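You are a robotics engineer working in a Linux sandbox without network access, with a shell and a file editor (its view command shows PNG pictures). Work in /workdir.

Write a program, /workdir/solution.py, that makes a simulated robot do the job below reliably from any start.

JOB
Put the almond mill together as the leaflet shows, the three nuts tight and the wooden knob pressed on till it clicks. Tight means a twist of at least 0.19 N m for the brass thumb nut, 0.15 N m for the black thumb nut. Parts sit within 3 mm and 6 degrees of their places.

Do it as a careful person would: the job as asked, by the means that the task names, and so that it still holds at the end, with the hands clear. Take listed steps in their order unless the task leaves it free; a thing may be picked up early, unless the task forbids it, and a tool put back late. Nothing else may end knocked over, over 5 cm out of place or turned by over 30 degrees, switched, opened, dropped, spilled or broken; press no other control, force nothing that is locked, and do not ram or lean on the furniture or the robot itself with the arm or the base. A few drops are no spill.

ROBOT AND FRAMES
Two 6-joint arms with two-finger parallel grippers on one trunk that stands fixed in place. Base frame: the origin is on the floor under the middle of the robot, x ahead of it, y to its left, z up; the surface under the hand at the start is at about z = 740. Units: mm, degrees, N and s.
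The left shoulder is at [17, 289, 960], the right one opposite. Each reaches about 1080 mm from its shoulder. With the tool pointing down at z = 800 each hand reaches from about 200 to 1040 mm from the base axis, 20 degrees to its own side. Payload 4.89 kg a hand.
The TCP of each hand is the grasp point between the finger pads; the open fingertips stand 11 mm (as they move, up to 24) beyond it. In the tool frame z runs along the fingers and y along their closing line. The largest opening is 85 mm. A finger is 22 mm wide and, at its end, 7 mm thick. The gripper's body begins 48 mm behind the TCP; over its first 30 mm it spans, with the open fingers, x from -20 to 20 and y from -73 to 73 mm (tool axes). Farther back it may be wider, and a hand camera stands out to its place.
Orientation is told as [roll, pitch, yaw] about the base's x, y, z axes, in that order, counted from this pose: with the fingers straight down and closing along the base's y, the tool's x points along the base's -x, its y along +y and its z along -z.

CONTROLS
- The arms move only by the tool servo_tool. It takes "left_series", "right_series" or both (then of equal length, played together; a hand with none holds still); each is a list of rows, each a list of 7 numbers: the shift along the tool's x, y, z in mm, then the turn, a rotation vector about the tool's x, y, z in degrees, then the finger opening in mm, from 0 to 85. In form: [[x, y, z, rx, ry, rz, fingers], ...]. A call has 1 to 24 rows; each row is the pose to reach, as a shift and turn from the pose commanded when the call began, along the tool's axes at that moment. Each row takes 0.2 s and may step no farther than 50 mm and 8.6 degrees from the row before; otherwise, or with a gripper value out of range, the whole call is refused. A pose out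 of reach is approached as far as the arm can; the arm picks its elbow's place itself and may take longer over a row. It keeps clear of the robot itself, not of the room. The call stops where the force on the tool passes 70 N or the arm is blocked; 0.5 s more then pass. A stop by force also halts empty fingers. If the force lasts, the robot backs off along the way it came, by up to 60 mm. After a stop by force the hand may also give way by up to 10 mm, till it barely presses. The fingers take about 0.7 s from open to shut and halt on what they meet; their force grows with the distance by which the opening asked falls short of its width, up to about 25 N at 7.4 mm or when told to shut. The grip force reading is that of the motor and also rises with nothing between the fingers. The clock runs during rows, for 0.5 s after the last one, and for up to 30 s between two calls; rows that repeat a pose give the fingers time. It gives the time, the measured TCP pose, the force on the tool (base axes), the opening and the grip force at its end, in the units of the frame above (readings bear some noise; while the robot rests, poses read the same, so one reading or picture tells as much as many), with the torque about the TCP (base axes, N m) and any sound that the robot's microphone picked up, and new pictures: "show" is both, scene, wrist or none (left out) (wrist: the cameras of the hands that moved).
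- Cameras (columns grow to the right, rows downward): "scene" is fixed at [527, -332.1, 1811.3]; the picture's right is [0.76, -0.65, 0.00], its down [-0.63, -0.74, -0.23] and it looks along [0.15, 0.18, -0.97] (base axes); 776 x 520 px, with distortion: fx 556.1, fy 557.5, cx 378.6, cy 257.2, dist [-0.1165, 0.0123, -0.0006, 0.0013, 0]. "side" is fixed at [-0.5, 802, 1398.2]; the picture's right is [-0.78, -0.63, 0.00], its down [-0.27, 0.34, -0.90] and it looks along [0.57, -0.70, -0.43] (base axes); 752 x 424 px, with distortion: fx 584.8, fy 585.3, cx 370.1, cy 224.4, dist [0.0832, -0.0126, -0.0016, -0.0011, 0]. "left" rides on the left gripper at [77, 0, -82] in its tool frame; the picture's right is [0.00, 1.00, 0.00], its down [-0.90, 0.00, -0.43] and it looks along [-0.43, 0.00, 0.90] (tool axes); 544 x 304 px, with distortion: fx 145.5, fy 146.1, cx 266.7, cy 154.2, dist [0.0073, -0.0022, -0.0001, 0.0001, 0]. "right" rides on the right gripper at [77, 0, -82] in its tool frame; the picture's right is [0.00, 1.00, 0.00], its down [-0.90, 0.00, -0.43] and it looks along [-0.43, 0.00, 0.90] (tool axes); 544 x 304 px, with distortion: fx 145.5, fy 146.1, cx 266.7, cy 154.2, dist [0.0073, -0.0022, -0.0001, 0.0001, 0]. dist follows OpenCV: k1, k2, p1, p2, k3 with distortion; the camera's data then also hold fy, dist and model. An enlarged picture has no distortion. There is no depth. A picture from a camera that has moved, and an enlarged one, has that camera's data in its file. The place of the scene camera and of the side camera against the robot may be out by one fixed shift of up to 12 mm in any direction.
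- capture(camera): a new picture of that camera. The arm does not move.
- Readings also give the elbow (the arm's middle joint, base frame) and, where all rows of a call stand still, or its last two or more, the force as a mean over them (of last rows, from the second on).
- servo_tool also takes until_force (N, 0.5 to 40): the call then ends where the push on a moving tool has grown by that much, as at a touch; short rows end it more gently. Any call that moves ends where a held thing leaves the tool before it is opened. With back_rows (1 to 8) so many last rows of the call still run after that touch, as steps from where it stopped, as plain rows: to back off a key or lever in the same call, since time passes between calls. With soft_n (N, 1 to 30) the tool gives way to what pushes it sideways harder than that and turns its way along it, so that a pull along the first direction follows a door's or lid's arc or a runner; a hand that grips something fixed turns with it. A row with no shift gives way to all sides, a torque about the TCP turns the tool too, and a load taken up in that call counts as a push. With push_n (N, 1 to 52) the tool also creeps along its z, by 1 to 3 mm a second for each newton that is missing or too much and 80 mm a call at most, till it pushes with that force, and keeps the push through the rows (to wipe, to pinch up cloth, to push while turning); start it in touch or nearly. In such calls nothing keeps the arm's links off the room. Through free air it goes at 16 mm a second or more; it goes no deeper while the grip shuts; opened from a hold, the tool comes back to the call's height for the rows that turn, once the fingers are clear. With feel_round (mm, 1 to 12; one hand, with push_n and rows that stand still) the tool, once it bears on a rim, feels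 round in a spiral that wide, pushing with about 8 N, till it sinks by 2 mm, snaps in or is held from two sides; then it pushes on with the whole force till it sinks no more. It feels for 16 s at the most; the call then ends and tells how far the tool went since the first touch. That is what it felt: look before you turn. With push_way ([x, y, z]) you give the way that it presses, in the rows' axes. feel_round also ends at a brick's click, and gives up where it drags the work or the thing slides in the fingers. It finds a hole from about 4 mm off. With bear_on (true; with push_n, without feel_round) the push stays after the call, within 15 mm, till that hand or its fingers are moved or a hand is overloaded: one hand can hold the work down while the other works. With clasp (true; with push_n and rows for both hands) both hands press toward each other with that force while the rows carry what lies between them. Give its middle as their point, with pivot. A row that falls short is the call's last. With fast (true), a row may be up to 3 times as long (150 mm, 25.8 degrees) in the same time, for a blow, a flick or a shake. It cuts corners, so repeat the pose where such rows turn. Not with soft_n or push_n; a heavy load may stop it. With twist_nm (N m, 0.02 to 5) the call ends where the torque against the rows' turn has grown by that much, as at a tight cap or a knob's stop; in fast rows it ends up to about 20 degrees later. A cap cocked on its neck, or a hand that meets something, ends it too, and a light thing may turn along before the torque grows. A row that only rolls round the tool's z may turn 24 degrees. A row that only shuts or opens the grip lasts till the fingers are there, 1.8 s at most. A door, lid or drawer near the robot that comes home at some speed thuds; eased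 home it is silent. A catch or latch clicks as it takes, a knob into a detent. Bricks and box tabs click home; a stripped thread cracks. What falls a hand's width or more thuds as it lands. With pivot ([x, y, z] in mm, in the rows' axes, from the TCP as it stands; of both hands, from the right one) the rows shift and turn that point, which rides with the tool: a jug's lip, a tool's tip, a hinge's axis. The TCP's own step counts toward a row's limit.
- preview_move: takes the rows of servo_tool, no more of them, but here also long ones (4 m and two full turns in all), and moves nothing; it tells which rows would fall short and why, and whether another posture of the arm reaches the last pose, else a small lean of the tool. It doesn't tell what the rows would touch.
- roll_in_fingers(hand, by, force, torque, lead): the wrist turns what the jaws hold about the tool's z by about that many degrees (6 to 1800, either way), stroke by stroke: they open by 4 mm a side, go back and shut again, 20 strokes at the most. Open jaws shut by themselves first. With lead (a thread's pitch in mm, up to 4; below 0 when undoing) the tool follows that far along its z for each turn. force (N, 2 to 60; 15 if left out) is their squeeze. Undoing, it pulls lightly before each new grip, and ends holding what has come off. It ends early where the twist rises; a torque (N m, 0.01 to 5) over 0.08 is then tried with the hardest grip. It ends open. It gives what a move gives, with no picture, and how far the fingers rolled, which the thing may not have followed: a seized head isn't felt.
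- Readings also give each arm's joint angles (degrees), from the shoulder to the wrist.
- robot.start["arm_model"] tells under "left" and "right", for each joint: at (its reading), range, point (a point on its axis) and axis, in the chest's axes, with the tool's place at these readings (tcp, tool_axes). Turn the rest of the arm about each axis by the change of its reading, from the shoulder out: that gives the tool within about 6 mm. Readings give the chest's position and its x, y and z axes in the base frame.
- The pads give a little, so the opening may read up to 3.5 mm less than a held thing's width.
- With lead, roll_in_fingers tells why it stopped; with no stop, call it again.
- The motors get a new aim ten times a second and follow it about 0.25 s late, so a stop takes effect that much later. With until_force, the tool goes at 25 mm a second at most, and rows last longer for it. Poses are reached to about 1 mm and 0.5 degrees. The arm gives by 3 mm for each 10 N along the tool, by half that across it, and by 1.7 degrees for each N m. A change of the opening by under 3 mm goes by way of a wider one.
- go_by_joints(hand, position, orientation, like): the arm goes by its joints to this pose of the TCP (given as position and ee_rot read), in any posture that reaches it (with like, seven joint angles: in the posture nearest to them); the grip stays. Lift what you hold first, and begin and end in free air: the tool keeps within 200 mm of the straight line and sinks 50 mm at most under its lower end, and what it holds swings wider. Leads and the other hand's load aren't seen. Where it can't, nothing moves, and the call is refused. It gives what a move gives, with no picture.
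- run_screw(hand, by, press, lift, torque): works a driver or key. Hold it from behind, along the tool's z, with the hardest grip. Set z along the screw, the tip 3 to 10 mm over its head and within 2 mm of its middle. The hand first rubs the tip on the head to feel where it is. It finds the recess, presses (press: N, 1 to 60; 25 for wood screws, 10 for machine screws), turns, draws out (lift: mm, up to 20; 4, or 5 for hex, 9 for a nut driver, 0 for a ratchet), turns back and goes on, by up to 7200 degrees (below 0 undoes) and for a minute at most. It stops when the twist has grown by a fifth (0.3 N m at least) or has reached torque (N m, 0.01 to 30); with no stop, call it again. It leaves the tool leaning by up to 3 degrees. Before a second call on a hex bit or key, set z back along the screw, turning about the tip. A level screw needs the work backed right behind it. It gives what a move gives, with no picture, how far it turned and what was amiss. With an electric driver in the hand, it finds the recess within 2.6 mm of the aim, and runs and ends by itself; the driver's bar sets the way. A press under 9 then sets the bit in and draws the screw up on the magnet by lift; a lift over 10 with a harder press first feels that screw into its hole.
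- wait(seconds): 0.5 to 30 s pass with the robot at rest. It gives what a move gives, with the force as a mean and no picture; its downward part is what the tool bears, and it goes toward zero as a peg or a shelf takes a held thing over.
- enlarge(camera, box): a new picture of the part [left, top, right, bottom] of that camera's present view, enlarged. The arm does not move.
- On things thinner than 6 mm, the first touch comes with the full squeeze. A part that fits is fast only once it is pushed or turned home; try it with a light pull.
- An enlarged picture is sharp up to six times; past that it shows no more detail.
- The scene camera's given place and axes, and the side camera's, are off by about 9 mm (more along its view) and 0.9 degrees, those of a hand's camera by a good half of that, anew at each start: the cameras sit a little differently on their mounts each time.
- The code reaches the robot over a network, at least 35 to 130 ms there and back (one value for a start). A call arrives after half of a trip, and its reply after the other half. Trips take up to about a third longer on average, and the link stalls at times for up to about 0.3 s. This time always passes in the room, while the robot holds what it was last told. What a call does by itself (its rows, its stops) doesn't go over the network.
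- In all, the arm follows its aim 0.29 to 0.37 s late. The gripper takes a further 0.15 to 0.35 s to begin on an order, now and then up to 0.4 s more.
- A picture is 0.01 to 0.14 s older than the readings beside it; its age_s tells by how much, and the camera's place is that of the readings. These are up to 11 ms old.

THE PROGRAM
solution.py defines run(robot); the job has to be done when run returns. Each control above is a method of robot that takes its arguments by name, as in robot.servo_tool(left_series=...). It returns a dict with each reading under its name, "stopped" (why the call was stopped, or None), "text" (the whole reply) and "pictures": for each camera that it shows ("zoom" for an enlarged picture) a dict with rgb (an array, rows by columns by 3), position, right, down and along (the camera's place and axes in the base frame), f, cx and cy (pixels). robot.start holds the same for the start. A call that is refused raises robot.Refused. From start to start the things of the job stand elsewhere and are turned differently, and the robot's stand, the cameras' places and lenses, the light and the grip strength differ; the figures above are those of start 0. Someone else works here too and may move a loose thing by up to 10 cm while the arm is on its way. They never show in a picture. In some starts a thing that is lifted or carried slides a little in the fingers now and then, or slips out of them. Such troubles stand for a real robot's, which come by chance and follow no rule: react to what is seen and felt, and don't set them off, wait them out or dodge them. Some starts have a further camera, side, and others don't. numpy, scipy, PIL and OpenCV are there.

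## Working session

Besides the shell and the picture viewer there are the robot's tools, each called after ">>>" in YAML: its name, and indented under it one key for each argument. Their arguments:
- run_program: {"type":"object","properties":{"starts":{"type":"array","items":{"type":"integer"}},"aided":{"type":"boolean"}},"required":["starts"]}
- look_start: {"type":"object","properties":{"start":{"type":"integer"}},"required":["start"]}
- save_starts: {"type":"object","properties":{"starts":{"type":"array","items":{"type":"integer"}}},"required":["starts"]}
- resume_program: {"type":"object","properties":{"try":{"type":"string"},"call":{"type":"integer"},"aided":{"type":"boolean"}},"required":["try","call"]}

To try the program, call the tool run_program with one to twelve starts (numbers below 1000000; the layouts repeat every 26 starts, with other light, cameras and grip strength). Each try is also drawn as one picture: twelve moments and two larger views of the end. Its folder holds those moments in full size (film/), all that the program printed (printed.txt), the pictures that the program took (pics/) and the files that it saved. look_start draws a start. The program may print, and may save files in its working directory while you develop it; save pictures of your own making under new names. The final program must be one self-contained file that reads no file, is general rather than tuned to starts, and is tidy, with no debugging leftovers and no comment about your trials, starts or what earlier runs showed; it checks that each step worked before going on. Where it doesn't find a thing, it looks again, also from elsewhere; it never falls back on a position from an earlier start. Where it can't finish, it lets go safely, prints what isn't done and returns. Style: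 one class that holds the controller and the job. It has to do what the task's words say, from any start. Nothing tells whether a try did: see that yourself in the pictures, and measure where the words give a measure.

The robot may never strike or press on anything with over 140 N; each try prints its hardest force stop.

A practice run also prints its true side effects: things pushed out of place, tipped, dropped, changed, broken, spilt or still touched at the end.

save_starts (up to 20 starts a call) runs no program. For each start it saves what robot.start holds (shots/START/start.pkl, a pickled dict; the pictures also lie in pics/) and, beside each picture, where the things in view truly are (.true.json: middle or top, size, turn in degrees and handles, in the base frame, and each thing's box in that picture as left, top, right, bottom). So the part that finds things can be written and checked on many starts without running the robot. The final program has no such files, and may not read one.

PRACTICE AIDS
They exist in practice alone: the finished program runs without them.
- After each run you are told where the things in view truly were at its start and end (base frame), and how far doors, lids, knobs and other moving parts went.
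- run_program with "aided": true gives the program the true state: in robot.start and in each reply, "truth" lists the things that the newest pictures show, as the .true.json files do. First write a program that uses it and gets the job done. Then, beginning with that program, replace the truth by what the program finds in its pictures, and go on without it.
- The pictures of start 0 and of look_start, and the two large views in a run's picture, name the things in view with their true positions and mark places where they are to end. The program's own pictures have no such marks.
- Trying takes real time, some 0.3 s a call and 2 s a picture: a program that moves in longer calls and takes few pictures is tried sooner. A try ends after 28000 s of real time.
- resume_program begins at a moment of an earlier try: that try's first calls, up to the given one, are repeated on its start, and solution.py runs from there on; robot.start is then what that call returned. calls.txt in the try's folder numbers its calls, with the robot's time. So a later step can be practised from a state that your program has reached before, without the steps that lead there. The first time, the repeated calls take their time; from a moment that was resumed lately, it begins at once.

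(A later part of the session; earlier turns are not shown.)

View /workdir/dev/a.png

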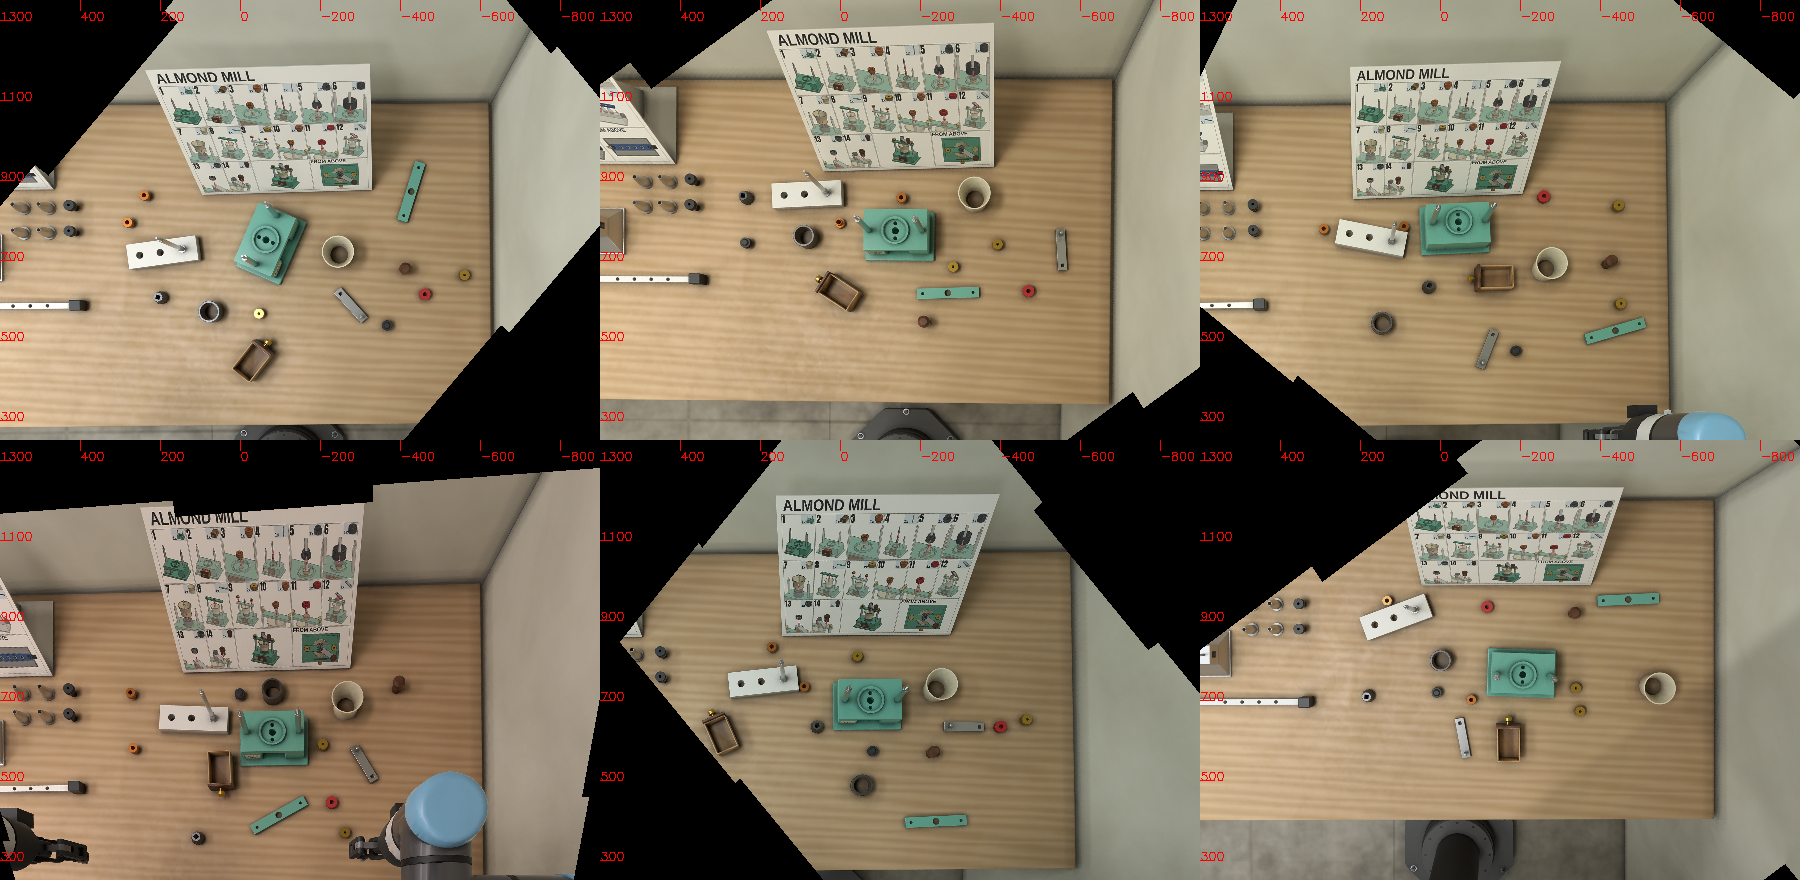

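```bash
cd /workdir; ls; ls dev runs
```

```text
dev
pics
runs
shots
solution.py
start0
dev:
a.png
b.png
base.py
body.pkl
c.png
cal0.py
cal1.py
col0.py
d.png
dims.py
dims2.py
e1.py
e2.py
e3.py
g0.png
g1.png
geo.py
leaf.png
leaf_a.png
leaf_b.png
leaf_c.png
mosaic.py
room0.py
shapes0.py
u.py

runs:
002_start0
003_start0
004_start0
005_start0
005_start10
005_start16
005_start17
005_start5
005_start7
006_start0
```

```bash
cd /workdir; cat dev/geo.py; cat dev/base.py
```

```text
from types import SimpleNamespace as Rec

import cv2
import numpy as np
from scipy.spatial.transform import Rotation

# ---------------------------------------------------------------- poses


def pose(xyz=(0, 0, 0), yaw=0.0, pitch=0.0, roll=0.0):
    """A 4 x 4 pose: turned about x, then y, then z (degrees), then shifted."""
    m = np.eye(4)
    m[:3, :3] = Rotation.from_euler("xyz", [roll, pitch, yaw], degrees=True).as_matrix()
    m[:3, 3] = xyz
    return m


def shift(x=0.0, y=0.0, z=0.0):
    m = np.eye(4)
    m[:3, 3] = x, y, z
    return m


def twist(v):
    """The pose of a shift (mm) and a rotation vector (degrees)."""
    m = shift(*v[:3])
    m[:3, :3] = cv2.Rodrigues(np.radians(np.array(v[3:6], float)))[0]
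    return m


def untwist(m):
    return np.r_[m[:3, 3], Rotation.from_matrix(m[:3, :3]).as_rotvec(degrees=True)]


def inv(m):
    out = np.eye(4)
    out[:3, :3] = m[:3, :3].T
    out[:3, 3] = -m[:3, :3].T @ m[:3, 3]
    return out


def apply(m, points):
    return np.asarray(points, float) @ m[:3, :3].T + m[:3, 3]


def unit(v):
    return v / np.maximum(np.linalg.norm(v, axis=-1, keepdims=True), 1e-9)


def wrap(angle, period=360.0):
    return (angle + period / 2) % period - period / 2


def yaw_of(m):
    return np.degrees(np.arctan2(m[1, 0], m[0, 0]))


# ---------------------------------------------------------------- shapes


def lathe(*profile, at=None):
    """A solid of revolution about z from (radius, height) pairs."""
    r, z = np.array(profile, float).T
    return Rec(r=r, z=z, at=np.eye(4) if at is None else at)


def box(x0, x1, y0, y1, z0, z1, at=None):
    return Rec(r=None, lo=np.array([x0, y0, z0], float), hi=np.array([x1, y1, z1], float),
               at=np.eye(4) if at is None else at)


def within(solid, points, grow=0.0):
    p = (points - solid.at[:3, 3]) @ solid.at[:3, :3]
    if solid.r is None:
        return np.all((p > solid.lo - grow) & (p < solid.hi + grow), axis=-1)
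    z = p[..., 2]
    return ((z > solid.z[0] - grow) & (z < solid.z[-1] + grow)
            & (np.hypot(p[..., 0], p[..., 1]) < np.interp(z, solid.z, solid.r) + grow))


def inside(form, points, grow=0.0):
    hit = np.zeros(points.shape[:-1], bool)
    for solid in form.solids:
        hit |= within(solid, points, grow)
    for hole in form.holes:
        hit[hit] &= ~within(hole, points[hit], -grow)
    return hit


def solid_edges(solid, step):
    """Points and tangents along the rims of a lathe or the twelve edges of a box."""
    runs = []
    if solid.r is None:
        for a in range(3):
            b, c = (a + 1) % 3, (a + 2) % 3
            n = int(np.clip((solid.hi[a] - solid.lo[a]) / step, 5, 40))
            for u in (solid.lo[b], solid.hi[b]):
                for v in (solid.lo[c], solid.hi[c]):
                    p = np.empty((n, 3))
                    p[:, a] = solid.lo[a] + (solid.hi[a] - solid.lo[a]) * (np.arange(n) + 1) / (n + 1)
                    p[:, b], p[:, c] = u, v
                    runs.append((p, np.tile(np.eye(3)[a], (n, 1))))
    else:
        for r, z in zip(solid.r, solid.z):
            a = np.linspace(0, 2 * np.pi, int(np.clip(2 * np.pi * r / step, 20, 72)), endpoint=False)
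            runs.append((np.c_[r * np.cos(a), r * np.sin(a), z + 0 * a], np.c_[-np.sin(a), np.cos(a), 0 * a]))
    return [(apply(solid.at, p), t @ solid.at[:3, :3].T) for p, t in runs]


def shape(solids, holes=(), step=1.5):
    """Solids less holes, with the creases of their surface sampled for fitting to pictures."""
    form = Rec(solids=list(solids), holes=list(holes), step=step)
    runs = [run for s in form.solids + form.holes for run in solid_edges(s, step)]
    p, t = (np.vstack(v) for v in zip(*runs))
    u = unit(np.cross(t, np.where(abs(t[:, 2:]) > 0.9, [1, 0, 0], [0, 0, 1])))
    a = (np.arange(24) + 0.5) * np.pi / 12
    ways = np.cos(a)[:, None, None] * u + np.sin(a)[:, None, None] * np.cross(t, u)
    free = ~inside(form, p + 0.3 * ways)
    share = free.mean(0)
    keep = (share > 0.1) & (share < 0.9) & (abs(share - 0.5) > 0.06)
    form.group = np.concatenate([np.full(len(r[0]), i) for i, r in enumerate(runs)])[keep]
    form.points, form.tangents = p[keep], t[keep]
    form.outward = unit((ways * free[..., None]).sum(0))[keep]
    form.lo, form.hi = p[keep].min(0), p[keep].max(0)
    return form


def outlines(form, eye):
    """Points, tangents and normals along the flanks of the lathes as seen from eye."""
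    found = []
    for s in form.solids:
        if s.r is None:
            continue
        e = apply(inv(s.at), eye)
        for r0, r1, z0, z1 in zip(s.r, s.r[1:], s.z, s.z[1:]):
            slope = (r1 - r0) / (z1 - z0)
            c = (r0 + slope * (e[2] - z0)) / max(np.hypot(e[0], e[1]), 1e-6)
            if abs(c) > 0.95 or z1 - z0 < 2:
                continue
            n = int(np.clip((z1 - z0) / form.step, 2, 30))
            k = (np.arange(n)[:, None] + 0.5) / n
            for a in np.arctan2(e[1], e[0]) + np.array([-1, 1]) * np.arccos(c):
                d = np.array([np.cos(a), np.sin(a), 0])
                start, along = r0 * d + [0, 0, z0], (r1 - r0) * d + [0, 0, z1 - z0]
                found.append((apply(s.at, start + k * along),
                              np.tile(s.at[:3, :3] @ unit(along), (n, 1)),
                              np.tile(s.at[:3, :3] @ unit(d - [0, 0, slope]), (n, 1))))
    return found


RAY = np.cumsum(np.linspace(0.4, 5, 80))[:, None, None]


def seen_edges(form, eye, covers=()):
    """The edge samples that show from eye; covers are (shape, pose, margin) in the shape's frame."""
    p, t, out = (np.vstack(v) for v in zip((form.points, form.tangents, form.outward), *outlines(form, eye)))
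    rays = p + 0.2 * out + RAY * unit(eye - p)
    keep = ~inside(form, rays).any(0)
    for other, at, margin in covers:
        keep[keep] = ~inside(other, apply(inv(at), rays[:, keep]), margin).any(0)
    seen_edges.group = np.r_[form.group, np.full(len(p) - len(form.group), -1)][keep]
    return p[keep], t[keep]


# ---------------------------------------------------------------- pictures


def project(view, points):
    """Pixels of points that are given in the camera's frame."""
    return view.f * points[..., :2] / np.maximum(points[..., 2:], 1.0) + view.centre


def sample(image, pixels):
    flat = pixels.reshape(pixels.shape[0], -1, 2).astype(np.float32)
    got = cv2.remap(image, flat, None, cv2.INTER_LINEAR, borderMode=cv2.BORDER_REPLICATE)
    return got.reshape(pixels.shape[:-1] + image.shape[2:])


def make_view(picture):
    camera = np.eye(4)
    axes = np.array([picture["right"], picture["down"], picture["along"]], float).T
    camera[:3, :3] = Rotation.from_matrix(axes).as_matrix()
    camera[:3, 3] = picture["position"]
    rgb = np.asarray(picture["rgb"], np.float32)
    return Rec(rgb=rgb, tone=cv2.GaussianBlur(16 * np.sqrt(rgb + 12), (0, 0), 0.8), given=camera, camera=camera,
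               f=float(picture["f"]), centre=np.array([picture["cx"], picture["cy"]], float),
               size=np.array(rgb.shape[1::-1]))


def edge_profiles(view, form, seen_at, covers, reach):
    """For each visible edge sample: the picture's contrast along its normal, within reach pixels."""
    p, t = seen_edges(form, inv(seen_at)[:3, 3], covers)
    uv = project(view, apply(seen_at, p))
    along = project(view, apply(seen_at, p + 0.1 * t)) - uv
    scale = 0.1 * view.f / np.maximum(apply(seen_at, p)[:, 2], 1)
    keep = np.all((uv > 3) & (uv < view.size - 4), axis=1) & (np.linalg.norm(along, axis=1) > 0.25 * scale)
    p, uv, along = p[keep], uv[keep], unit(along[keep])
    normal = along[:, ::-1] * [-1, 1]
    offsets = np.arange(-int(2 * reach) - 2, int(2 * reach) + 3) * 0.5
    if not len(p):
        return Rec(points=p, uv=uv, normal=normal, offsets=offsets[2:-2], contrast=np.zeros((0, len(offsets) - 4)), group=p[:,0])
    line = uv[:, None] + offsets[:, None] * normal[:, None]
    tone = sum(sample(view.tone, line + k * along[:, None]) for k in (-1.5, 0, 1.5)) / 3
    contrast = np.linalg.norm(tone[:, 4:] - tone[:, :-4], axis=-1)
    return Rec(points=p, uv=uv, normal=normal, offsets=offsets[2:-2], contrast=contrast, group=seen_edges.group[keep])


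def nearest_edges(profile, spread):
    """Offset and weight of the likeliest edge on each normal."""
    c, o = profile.contrast, profile.offsets
    peak = (c[:, 1:-1] >= c[:, :-2]) & (c[:, 1:-1] > c[:, 2:]) & (c[:, 1:-1] > 3.5)
    merit = peak * c[:, 1:-1] / (c[:, 1:-1] + 25) * np.exp(-0.5 * (o[1:-1] / spread) ** 2)
    k = merit.argmax(1) + 1
    i = np.arange(len(c))
    a, b, d = c[i, k - 1], c[i, k], c[i, k + 1]
    offset = o[k] + 0.25 * (a - d) / np.minimum(a - 2 * b + d, -1e-6)
    return np.clip(offset, o[0], o[-1]), peak[i, k - 1] * b / (b + 12)


def normal_shifts(views, profiles, seen_at, x):
    return np.concatenate([((project(v, apply(m, e.points)) - e.uv) * e.normal).sum(1)
                           for v, e, m in zip(views, profiles, seen_at(x))])


def slopes(views, profiles, seen_at, x):
    return np.column_stack([normal_shifts(views, profiles, seen_at, x + 0.01 * d) / 0.01 for d in np.eye(len(x))])


def refine(views, form, seen_at, x, sigma, covers=None, reaches=(6, 4, 2.5, 2, 2)):
    """Fits x so that the shape's edges meet the pictures'; seen_at(x) is its pose in each camera."""
    x, sigma = np.array(x, float), np.array(sigma, float)
    covers = covers or [()] * len(views)
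    for reach in reaches:
        profiles = [edge_profiles(v, form, m, c, reach + 1) for v, m, c in zip(views, seen_at(x), covers)]
        offset, weight = (np.concatenate(v) for v in zip(*(nearest_edges(e, reach * 0.6) for e in profiles)))
        if weight.sum() < 8:
            return Rec(x=x, support=0.0, count=len(weight), doubt=sigma)
        jac = slopes(views, profiles, seen_at, x)
        step = np.zeros(len(x))
        for _ in range(8):
            miss = offset - jac @ step
            w = 0.25 * weight / (1 + (miss / (0.3 * reach)) ** 2) ** 2
            normal = jac.T @ (w[:, None] * jac) + np.diag(sigma ** -2)
            step = np.linalg.solve(normal, jac.T @ (w * offset) - x / sigma ** 2)
        x = x + step
    met = (weight > 0.3) & (abs(offset - jac @ step) < 1.2)
    return Rec(x=x, support=met.mean(), count=len(met), doubt=np.sqrt(np.diag(np.linalg.inv(normal))))


def search(view, form, seen_at, steps, covers=()):
    """The row of steps (small changes of x from zero) that best lays the edges on the picture's."""
    zero = np.zeros(steps.shape[1])
    probe = edge_profiles(view, form, seen_at(zero)[0], covers, 1)
    if len(probe.points) < 8:
        return zero, 0.0
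    moves = steps @ slopes([view], [probe], seen_at, zero).T
    e = edge_profiles(view, form, seen_at(zero)[0], covers, abs(moves).max() + 2)
    merit = cv2.GaussianBlur(e.contrast / (e.contrast + 15), (9, 1), 2)
    merit -= 0.7 * cv2.blur(merit, (33, 1))
    index = np.rint((moves - e.offsets[0]) * 2).astype(int)
    score = merit[np.arange(len(merit)), index].mean(1)
    return steps[score.argmax()], score.max()


def lattice(*axes):
    return np.stack(np.meshgrid(*axes, indexing="ij"), -1).reshape(-1, len(axes))
import numpy as np, cv2, pickle, time, os
from scipy.spatial.transform import Rotation as Rot
R0=np.diag([-1.,1,-1])
def rz(a): return Rot.from_euler('z',a,degrees=True).as_matrix()
def ry(a): return Rot.from_euler('y',a,degrees=True).as_matrix()
def rx(a): return Rot.from_euler('x',a,degrees=True).as_matrix()
def ori(yaw=0,tilt=0): return rz(yaw)@ry(-tilt)@R0   # tilt>0: fingers point along heading, camera ...
class B:
    def __init__(s,robot):
        s.r=robot; s.st=dict(robot.start); s.w={h:min(85,s.st.get(h+'_width',85)) for h in('left','right')}; s.log=[]
    def upd(s,r):
        s.st.update(r); return r
    def pose(s,h):
        return np.array(s.st[h+'_position'],float), Rot.from_euler('xyz',s.st[h+'_ee_rot'],degrees=True).as_matrix()@R0
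    def rows(s,h,p,R,w,step=45,ang=8):
        p0,Ra=s.pose(h)
        d=Ra.T@(np.array(p,float)-p0); rv=Rot.from_matrix(Ra.T@R).as_rotvec(degrees=True)
        n=int(max(1,np.ceil(np.linalg.norm(d)/step),np.ceil(np.linalg.norm(rv)/ang)))
        return [[*map(float,d*k/n),*map(float,rv*k/n),float(w)] for k in range(1,n+1)]
    def go(s,h,p,R=None,w=None,step=45,ang=8,hold=0,**kw):
        if R is None: R=s.pose(h)[1]
        if w is not None: s.w[h]=w
        while True:
            rows=s.rows(h,p,R,s.w[h],step,ang)
            last=len(rows)+hold<=24
            r=s.upd(s.r.servo_tool(**{h+'_series':(rows+[rows[-1]]*hold)[:24]},**kw))
            if last or r['stopped']: break
        q,Q=s.pose(h)
        print(h,'go',np.round(p,1),'err',np.round(q-p,1),np.round(Rot.from_matrix(Q@R.T).as_rotvec(degrees=True),2),'F',r[h+'_contact_force'],'w',r[h+'_width'],r['stopped'] or '')
        return r
    def rel(s,h,rows,**kw):
        r=s.upd(s.r.servo_tool(**{h+'_series':[[float(v) for v in x] for x in rows]},**kw)); s.w[h]=rows[-1][6]
        print(h,'rel',r[h+'_position'],r[h+'_ee_rot'],'F',r[h+'_contact_force'],r[h+'_wrist_torque'],'w',r[h+'_width'],r[h+'_grasp_force'],r['stopped'] or '',s.extra(r))
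        return r
    def extra(s,r):
        return [l for l in r['text'].split('\n') if not l.startswith(('left_','right_','clock','chest','left joints','right joints'))]
    def grip(s,h,w): return s.rel(h,[[0,0,0,0,0,0,w]])
    def shot(s,h,box=None,tag=''):
        r=s.r.enlarge(camera=h,box=[float(b) for b in box]) if box is not None else s.r.capture(camera=h)
        pic=list(r['pictures'].values())[0]
        s.log.append(dict(pic=pic,cam=h,tag=tag,poses={k:s.pose(k) for k in('left','right')},w={k:s.st[k+'_width'] for k in('left','right')},truth=r.get('truth')))
        return pic
    def zoom(s,h,pt,z,tag=''):
        c=s.r.start['pictures'][h]
        p,R=s.pose(h)
        pos=p+R@np.array([77,0,-82]); A=np.array([[0,1,0],[-.903,0,-.4296],[-.4296,0,.903]])@R.T
        v=A@(np.array(pt)-pos); u=145.5*v[:2]/v[2]+[266.7,154.2]
        hw=np.array([272,152])/z
        u=np.clip(u,hw,[544,304]-hw)
        return s.shot(h,[*(u-hw),*(u+hw)],tag)
    def save(s): pickle.dump(s.log,open('log.pkl','wb'))
```

```bash
cd /workdir; cat dev/cal0.py; cat dev/room0.py; cat dev/e3.py; cat dev/dims.py | head -120
```

```text
from u import *; from shapes0 import *
np.set_printoptions(suppress=True,precision=2,linewidth=150)
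L=pickle.load(open('../runs/006_start0/log.pkl','rb'))
NOM=np.eye(4);NOM[:3,:3]=Rotation.from_matrix(np.array([[0,1,0],[-.903,0,-.4296],[-.4296,0,.903]]).T).as_matrix();NOM[:3,3]=77,0,-82
def view(l):
    v=make_view(l['pic']);p,R=l['poses'][l['cam']];T=np.eye(4);T[:3,:3]=R;T[:3,3]=p;v.tool=T;v.hand=l['cam'];return v
def draw(v,form,m,covers=(),sc=2):
    im=cv2.resize(v.rgb[...,::-1].astype(np.uint8),None,fx=sc,fy=sc,interpolation=cv2.INTER_CUBIC)
    p,t=seen_edges(form,inv(m)[:3,3],covers)
    for q in project(v,apply(m,p)): cv2.circle(im,tuple(np.int32(np.clip(((q+.5)*sc-.5)*16,-1e6,1e6))),14,(0,0,255),-1,cv2.LINE_AA,4)
    return im
if __name__=='__main__':
    B0=pose((743,-94,740),-24)
    ims=[]
    for i in (0,2,5,13):
        v=view(L[i]);m0=inv(v.camera)@B0
        f=lambda x:[shift(x[0],x[1])@m0]
        x,sc=search(v,S['body'],f,lattice(np.arange(-10,10,.5),np.arange(-10,10,.5)))
        m1=f(x)[0];g=lambda x:[m1@twist(x)]
        r=refine([v],S['body'],g,np.zeros(6),[5,5,5,1,1,1]);print(x,sc,r)
        ims.append(draw(v,S['body'],g(r.x)[0],sc=1.6))
    cv2.imwrite('a.png',grid(ims,2))
from u import *; from geo import *
import glob
def ortho(views,x0=250,x1=1350,y0=-900,y1=600,res=2,z=740):
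    P=lattice(np.arange(x1,x0,-res),np.arange(y1,y0,-res),[z]).reshape(-1,len(np.arange(y1,y0,-res)),3)
    acc=np.zeros(P.shape,np.float32);W=np.zeros(P.shape[:2],np.float32)
    for v in views:
        uv=project(v,apply(inv(v.camera),P));w=np.clip(np.minimum(uv,v.size-1-uv).min(-1),0,None)**2
        acc+=sample(v.rgb,uv)*w[...,None];W+=w
    return acc/np.maximum(W,1e-6)[...,None]
if __name__=='__main__':
    ims=[]
    for s in (0,7,16,17,10,5):
        L=pickle.load(open(f'../runs/005_start{s}/log.pkl','rb'))
        im=ortho([make_view(l['pic']) for l in L[1:]],res=2.5)[...,::-1].astype(np.uint8).copy()
        for x in range(300,1350,200): cv2.putText(im,str(x),(0,int((1350-x)/2.5)),0,.4,(0,0,255));cv2.line(im,(0,int((1350-x)/2.5)),(12,int((1350-x)/2.5)),(0,0,255))
        for y in range(-800,600,200): cv2.putText(im,str(y),(int((600-y)/2.5),20),0,.4,(0,0,255));cv2.line(im,(int((600-y)/2.5),0),(int((600-y)/2.5),10),(0,0,255))
        ims.append(im)
    cv2.imwrite('a.png',grid(ims,3))
    # leaflet corners, start 0, two cameras
    def ray(p,uv):
        n=cv2.undistortPoints(np.float64([[uv]]),np.array([[p['f'],0,p['cx']],[0,p.get('fy',p['f']),p['cy']],[0,0,1]]),np.array(p.get('dist',[0,0,0,0,0]),float))[0,0]
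        return np.array(p['position']),unit(n[0]*np.array(p['right'])+n[1]*np.array(p['down'])+p['along'])
    c1=json.load(open('../runs/002_start0/pics/001_zoom.json'))
    B=[]
    for uv in([411,515],[152,247]):
        o,d=ray(c1,uv);B.append(o+d*(740-o[2])/d[2])
    print(B,np.linalg.norm(B[0]-B[1]));ax=unit(B[1]-B[0])
    for uv,b in(([608,336],B[0]),([271,18],B[1])):
        o,d=ray(c1,uv);ts=np.arange(500,1200.);P=o+ts[:,None]*d
        print([(P[i].round()) for i in range(0,700,50) if P[i,2]>900 and P[i,2]<1150])
    o,d=ray(c1,[608,336]);o2,d2=ray(c1,[271,18])
    for z in range(960,1100,10):
        a=o+d*(z-o[2])/d[2];b=o2+d2*(z-o2[2])/d2[2];print(z,np.linalg.norm(a-b).round(),((a+b)/2-(B[0]+B[1])/2).round(),end=' | ')
def run(robot):
    s=B(robot)
    T=robot.start['truth']
    park={'left':[270,290,1060],'right':[270,-290,1060]}
    body=[t for t in T if t['name']=='mill body'][0]; c=np.array([*body['centre'][:2],810.])
    s.go('right',park['right'],ori(0))
    for h in('left','right'):
        sg=1 if h=='left' else -1
        for yaw,tilt,dz,off in ((0,0,250,40),(-70,0,230,40),(-140,0,250,30),(-140,-30,230,0),(60,0,240,50),(0,30,210,200),(-60,40,190,230)):
            R=ori(yaw*sg,tilt); cam=c+[0,0,dz]-rz(yaw*sg)@[off,0,0]
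            p=cam-R@[77,0,-82]; 
            if p[2]<950: p[2]=950
            s.go(h,p,R); s.zoom(h,c,2.6,'body')
        s.go(h,[500,sg*200,1050],ori(0)); s.go(h,park[h],ori(0))
    for h,names in (('left',['bronze bush','mill spindle','grinding cone','grinding ring']),('right',['mill hopper','red collar','brass thumb nut','black thumb nut','wooden knob'])):
        sg=1 if h=='left' else -1; o='right' if h=='left' else 'left'
        Ro=ori(sg*90,65); P=np.array([480,0,1000.])
        s.go(h,[500,sg*300,1050],ori(0))
        s.go(o,P+[0,-sg*190,-20]-Ro@[77,0,-82],Ro)
        for n in names:
            t=[t for t in T if t['name']==n][0]
            x,y,_=t['centre']; top=t['foot_top_z'][1]; D=t['size'][0]
            z=max(767,top+8) if n!='mill spindle' else top-15
            if n=='mill hopper': z=top
            if n=='grinding cone': z=766
            R=ori(0) if h=='left' else ori(60)
            s.go(h,[x,y+0,1040],R,w=min(85,D+20))
            s.go(h,[x,y,top+50],R); s.zoom(h,[x,y,top-5],6 if D<40 else 4,n+' table')
            s.go(h,[x,y,z],R,step=20); s.grip(h,0)
            s.go(h,[x,y,z+30],R,step=15)
            s.go(h,[x,y,1060],R)
            s.zoom(h,s.pose(h)[0]-[0,0,20],5 if D<40 else 2.8,n+' hand')
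            Q=P+[0,0,0]
            s.go(h,Q+[0,sg*40,60],ori(-sg*90)); s.go(h,Q,ori(-sg*90))
            s.zoom(o,Q-[0,0,20],6 if D<60 else 4.5,n+' side')
            if n=='mill spindle':
                s.zoom(o,Q-[0,0,0],6,n+' side')
                s.go(h,Q+[0,0,90]); s.zoom(o,Q-[0,0,15],6,n+' side')
                s.go(h,Q+[0,0,90],ori(-sg*45)); s.zoom(o,Q-[0,0,15],6,n+' side')
            else:
                R2=ori(-sg*90,55); s.go(h,Q+[0,sg*10,0],R2); s.zoom(o,Q+[0,sg*10,0]+R2[:,2]*22,6 if D<60 else 4,n+' under')
                s.go(h,Q+[0,sg*40,60],ori(-sg*90))
            s.go(h,[x,y,1060],R); s.go(h,[x,y,z+30],R); s.go(h,[x,y,z+.5],R,step=10,until_force=5); s.grip(h,min(85,D+20)); s.go(h,[x,y,1040],R)
            s.save()
        s.go(o,park[o],ori(0)); s.go(h,park[h],ori(0))
    s.save()
    print('.'*2000)
from cal0 import *
from scipy.spatial import cKDTree
def allpts(form,eye): return np.vstack([form.points]+[o[0] for o in outlines(form,eye)])
def fitdims(V,M,make,d,dsig,psig,reaches=(8,6,4,3,2,2,2),covers=None,verbose=True):
    "per-view free pose (prior psig about M), shared dims"
    names=list(d);d0=np.array([d[k] for k in names],float);dd=d0.copy();X=[np.zeros(6) for _ in V]
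    ds=np.array([dsig.get(k,dsig['*']) for k in names]);n=len(names);covers=covers or [()]*len(V)
    for reach in reaches:
        form=make(Rec(**dict(zip(names,dd))));pert=[make(Rec(**dict(zip(names,dd+.004*e)))) for e in np.eye(n)]
        Js=[];os=[];ws=[]
        for i,v in enumerate(V):
            g=lambda x:[M[i]@twist(x)];m=g(X[i])[0];e=edge_profiles(v,form,m,covers[i],reach+1);o,w=nearest_edges(e,reach*.6)
            J=np.zeros((len(o),n+6*len(V)));J[:,n+6*i:n+6*i+6]=slopes([v],[e],g,X[i]);eye=inv(m)[:3,3]
            for k,f in enumerate(pert):
                P=allpts(f,eye);dist,j=cKDTree(P).query(e.points);q=np.where(dist[:,None]<.03,P[j],e.points)
                J[:,k]=((project(v,apply(m,q))-e.uv)*e.normal).sum(1)/.004
            Js.append(J);os.append(o);ws.append(w)
        J=np.vstack(Js);o=np.concatenate(os);w0=np.concatenate(ws);sg=np.r_[ds,np.tile(psig,len(V))];x=np.r_[dd-d0,np.concatenate(X)];st=0*x
        for _ in range(10):
            w=w0/(1+((o-J@st)/(.3*reach))**2)**2;N=J.T@(w[:,None]*J)+np.diag(sg**-2.);st=np.linalg.solve(N,J.T@(w*o)-x/sg**2)
        dd+=st[:n];X=[a+b for a,b in zip(X,st[n:].reshape(-1,6))]
    sd=np.sqrt(np.diag(np.linalg.inv(N)))[:n]
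    if verbose: print(' '.join(f'{k}={a:.2f}'+('?' if s>.3 else '') for k,a,s in zip(names,dd,sd)),'| supp %.2f'%np.mean((w0>.3)&(abs(o-J@st)<1)))
    return dict(zip(names,dd)),[m@twist(x) for m,x in zip(M,X)],make(Rec(**dict(zip(names,dd))))
def body(d):
    return shape([box(-d.bx,d.bx,d.by0,d.by1,0,d.bz),box(-d.wx,-d.sx,d.wy0,d.wy1,d.bz,d.tz0),box(d.sx,d.wx,d.wy0,d.wy1,d.bz,d.tz0),box(-d.sx,d.sx,42,d.wy1,d.bz,d.tz0),box(-d.tx,d.tx,d.ty0,d.ty1,d.tz0,d.tz),lathe((d.ro,d.tz),(d.ro,d.rz))]
   +[lathe((d.pr,d.tz),(d.pr,d.pz),at=shift(s*d.px)) for s in(-1,1)]+[lathe((d.sr,d.pz),(d.sr,d.sz-1),(d.sr-.9,d.sz),at=shift(s*d.px)) for s in(-1,1)],
   [lathe((d.ri,d.tz),(d.ri,d.rz-d.rc),(d.ri2,d.rz)),lathe((d.hr,44),(d.hr,d.tz))]+[lathe((d.kr,43),(d.kr,d.tz),at=shift(0,s*d.ky)) for s in(-1,1)],step=3)
if __name__=='__main__':
    d=dict(bx=85,by0=-60,by1=60,bz=6,wx=74,sx=28,wy0=-44,wy1=50,tz0=45,tx=75,ty0=-45,ty1=51,tz=56,ro=31,rz=61,pr=7,pz=146,px=62,sr=3,sz=163,ri=26.3,rc=1.5,ri2=27.2,hr=8,kr=4.5,ky=17)
    V=[view(l) for l in L[:14]];B0=pose((743,-94,740),-24)
    cor=dict(left=[.4,1.15,4,-.14,0,-.1],right=[-.44,3.45,6,.2,.58,-.16]);M=[]
    for v in V:
        m0=inv(v.given@twist(cor[v.hand]))@B0;f=lambda x:[shift(x[0],x[1])@m0]
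        x,sc=search(v,body(Rec(**d)),f,lattice(np.arange(-6,6,.5),np.arange(-6,6,.5)));M.append(f(x)[0])
    for it in range(2): d,M,form=fitdims(V,M,body,d,{'*':2,'bx':.02,'rc':.1,'sz':.3},np.array([4,4,4,1,1,1.]))
    pickle.dump((d,M),open('body.pkl','wb'))
    from scipy.optimize import least_squares
    for mode in('tool','given'):
        def res(x):
            Bp=B0@twist([x[0],x[1],x[15],0,0,x[2]]);o=[]
            for v,m in zip(V,M):
                C=(v.tool@NOM if mode=='tool' else v.given)@twist(x[3:9] if v.hand=='left' else x[9:15])
                o.append(untwist(inv(Bp@shift(0,0,60))@C@m@shift(0,0,60))*[1,1,1,2,2,2])
            return np.concatenate(o)
        r=least_squares(res,np.zeros(16));print(mode,r.x,r.fun.reshape(-1,6).std(0))
    cv2.imwrite('a.png',grid([draw(V[i],form,M[i],sc=1.6) for i in (0,2,6,13)],2))
```

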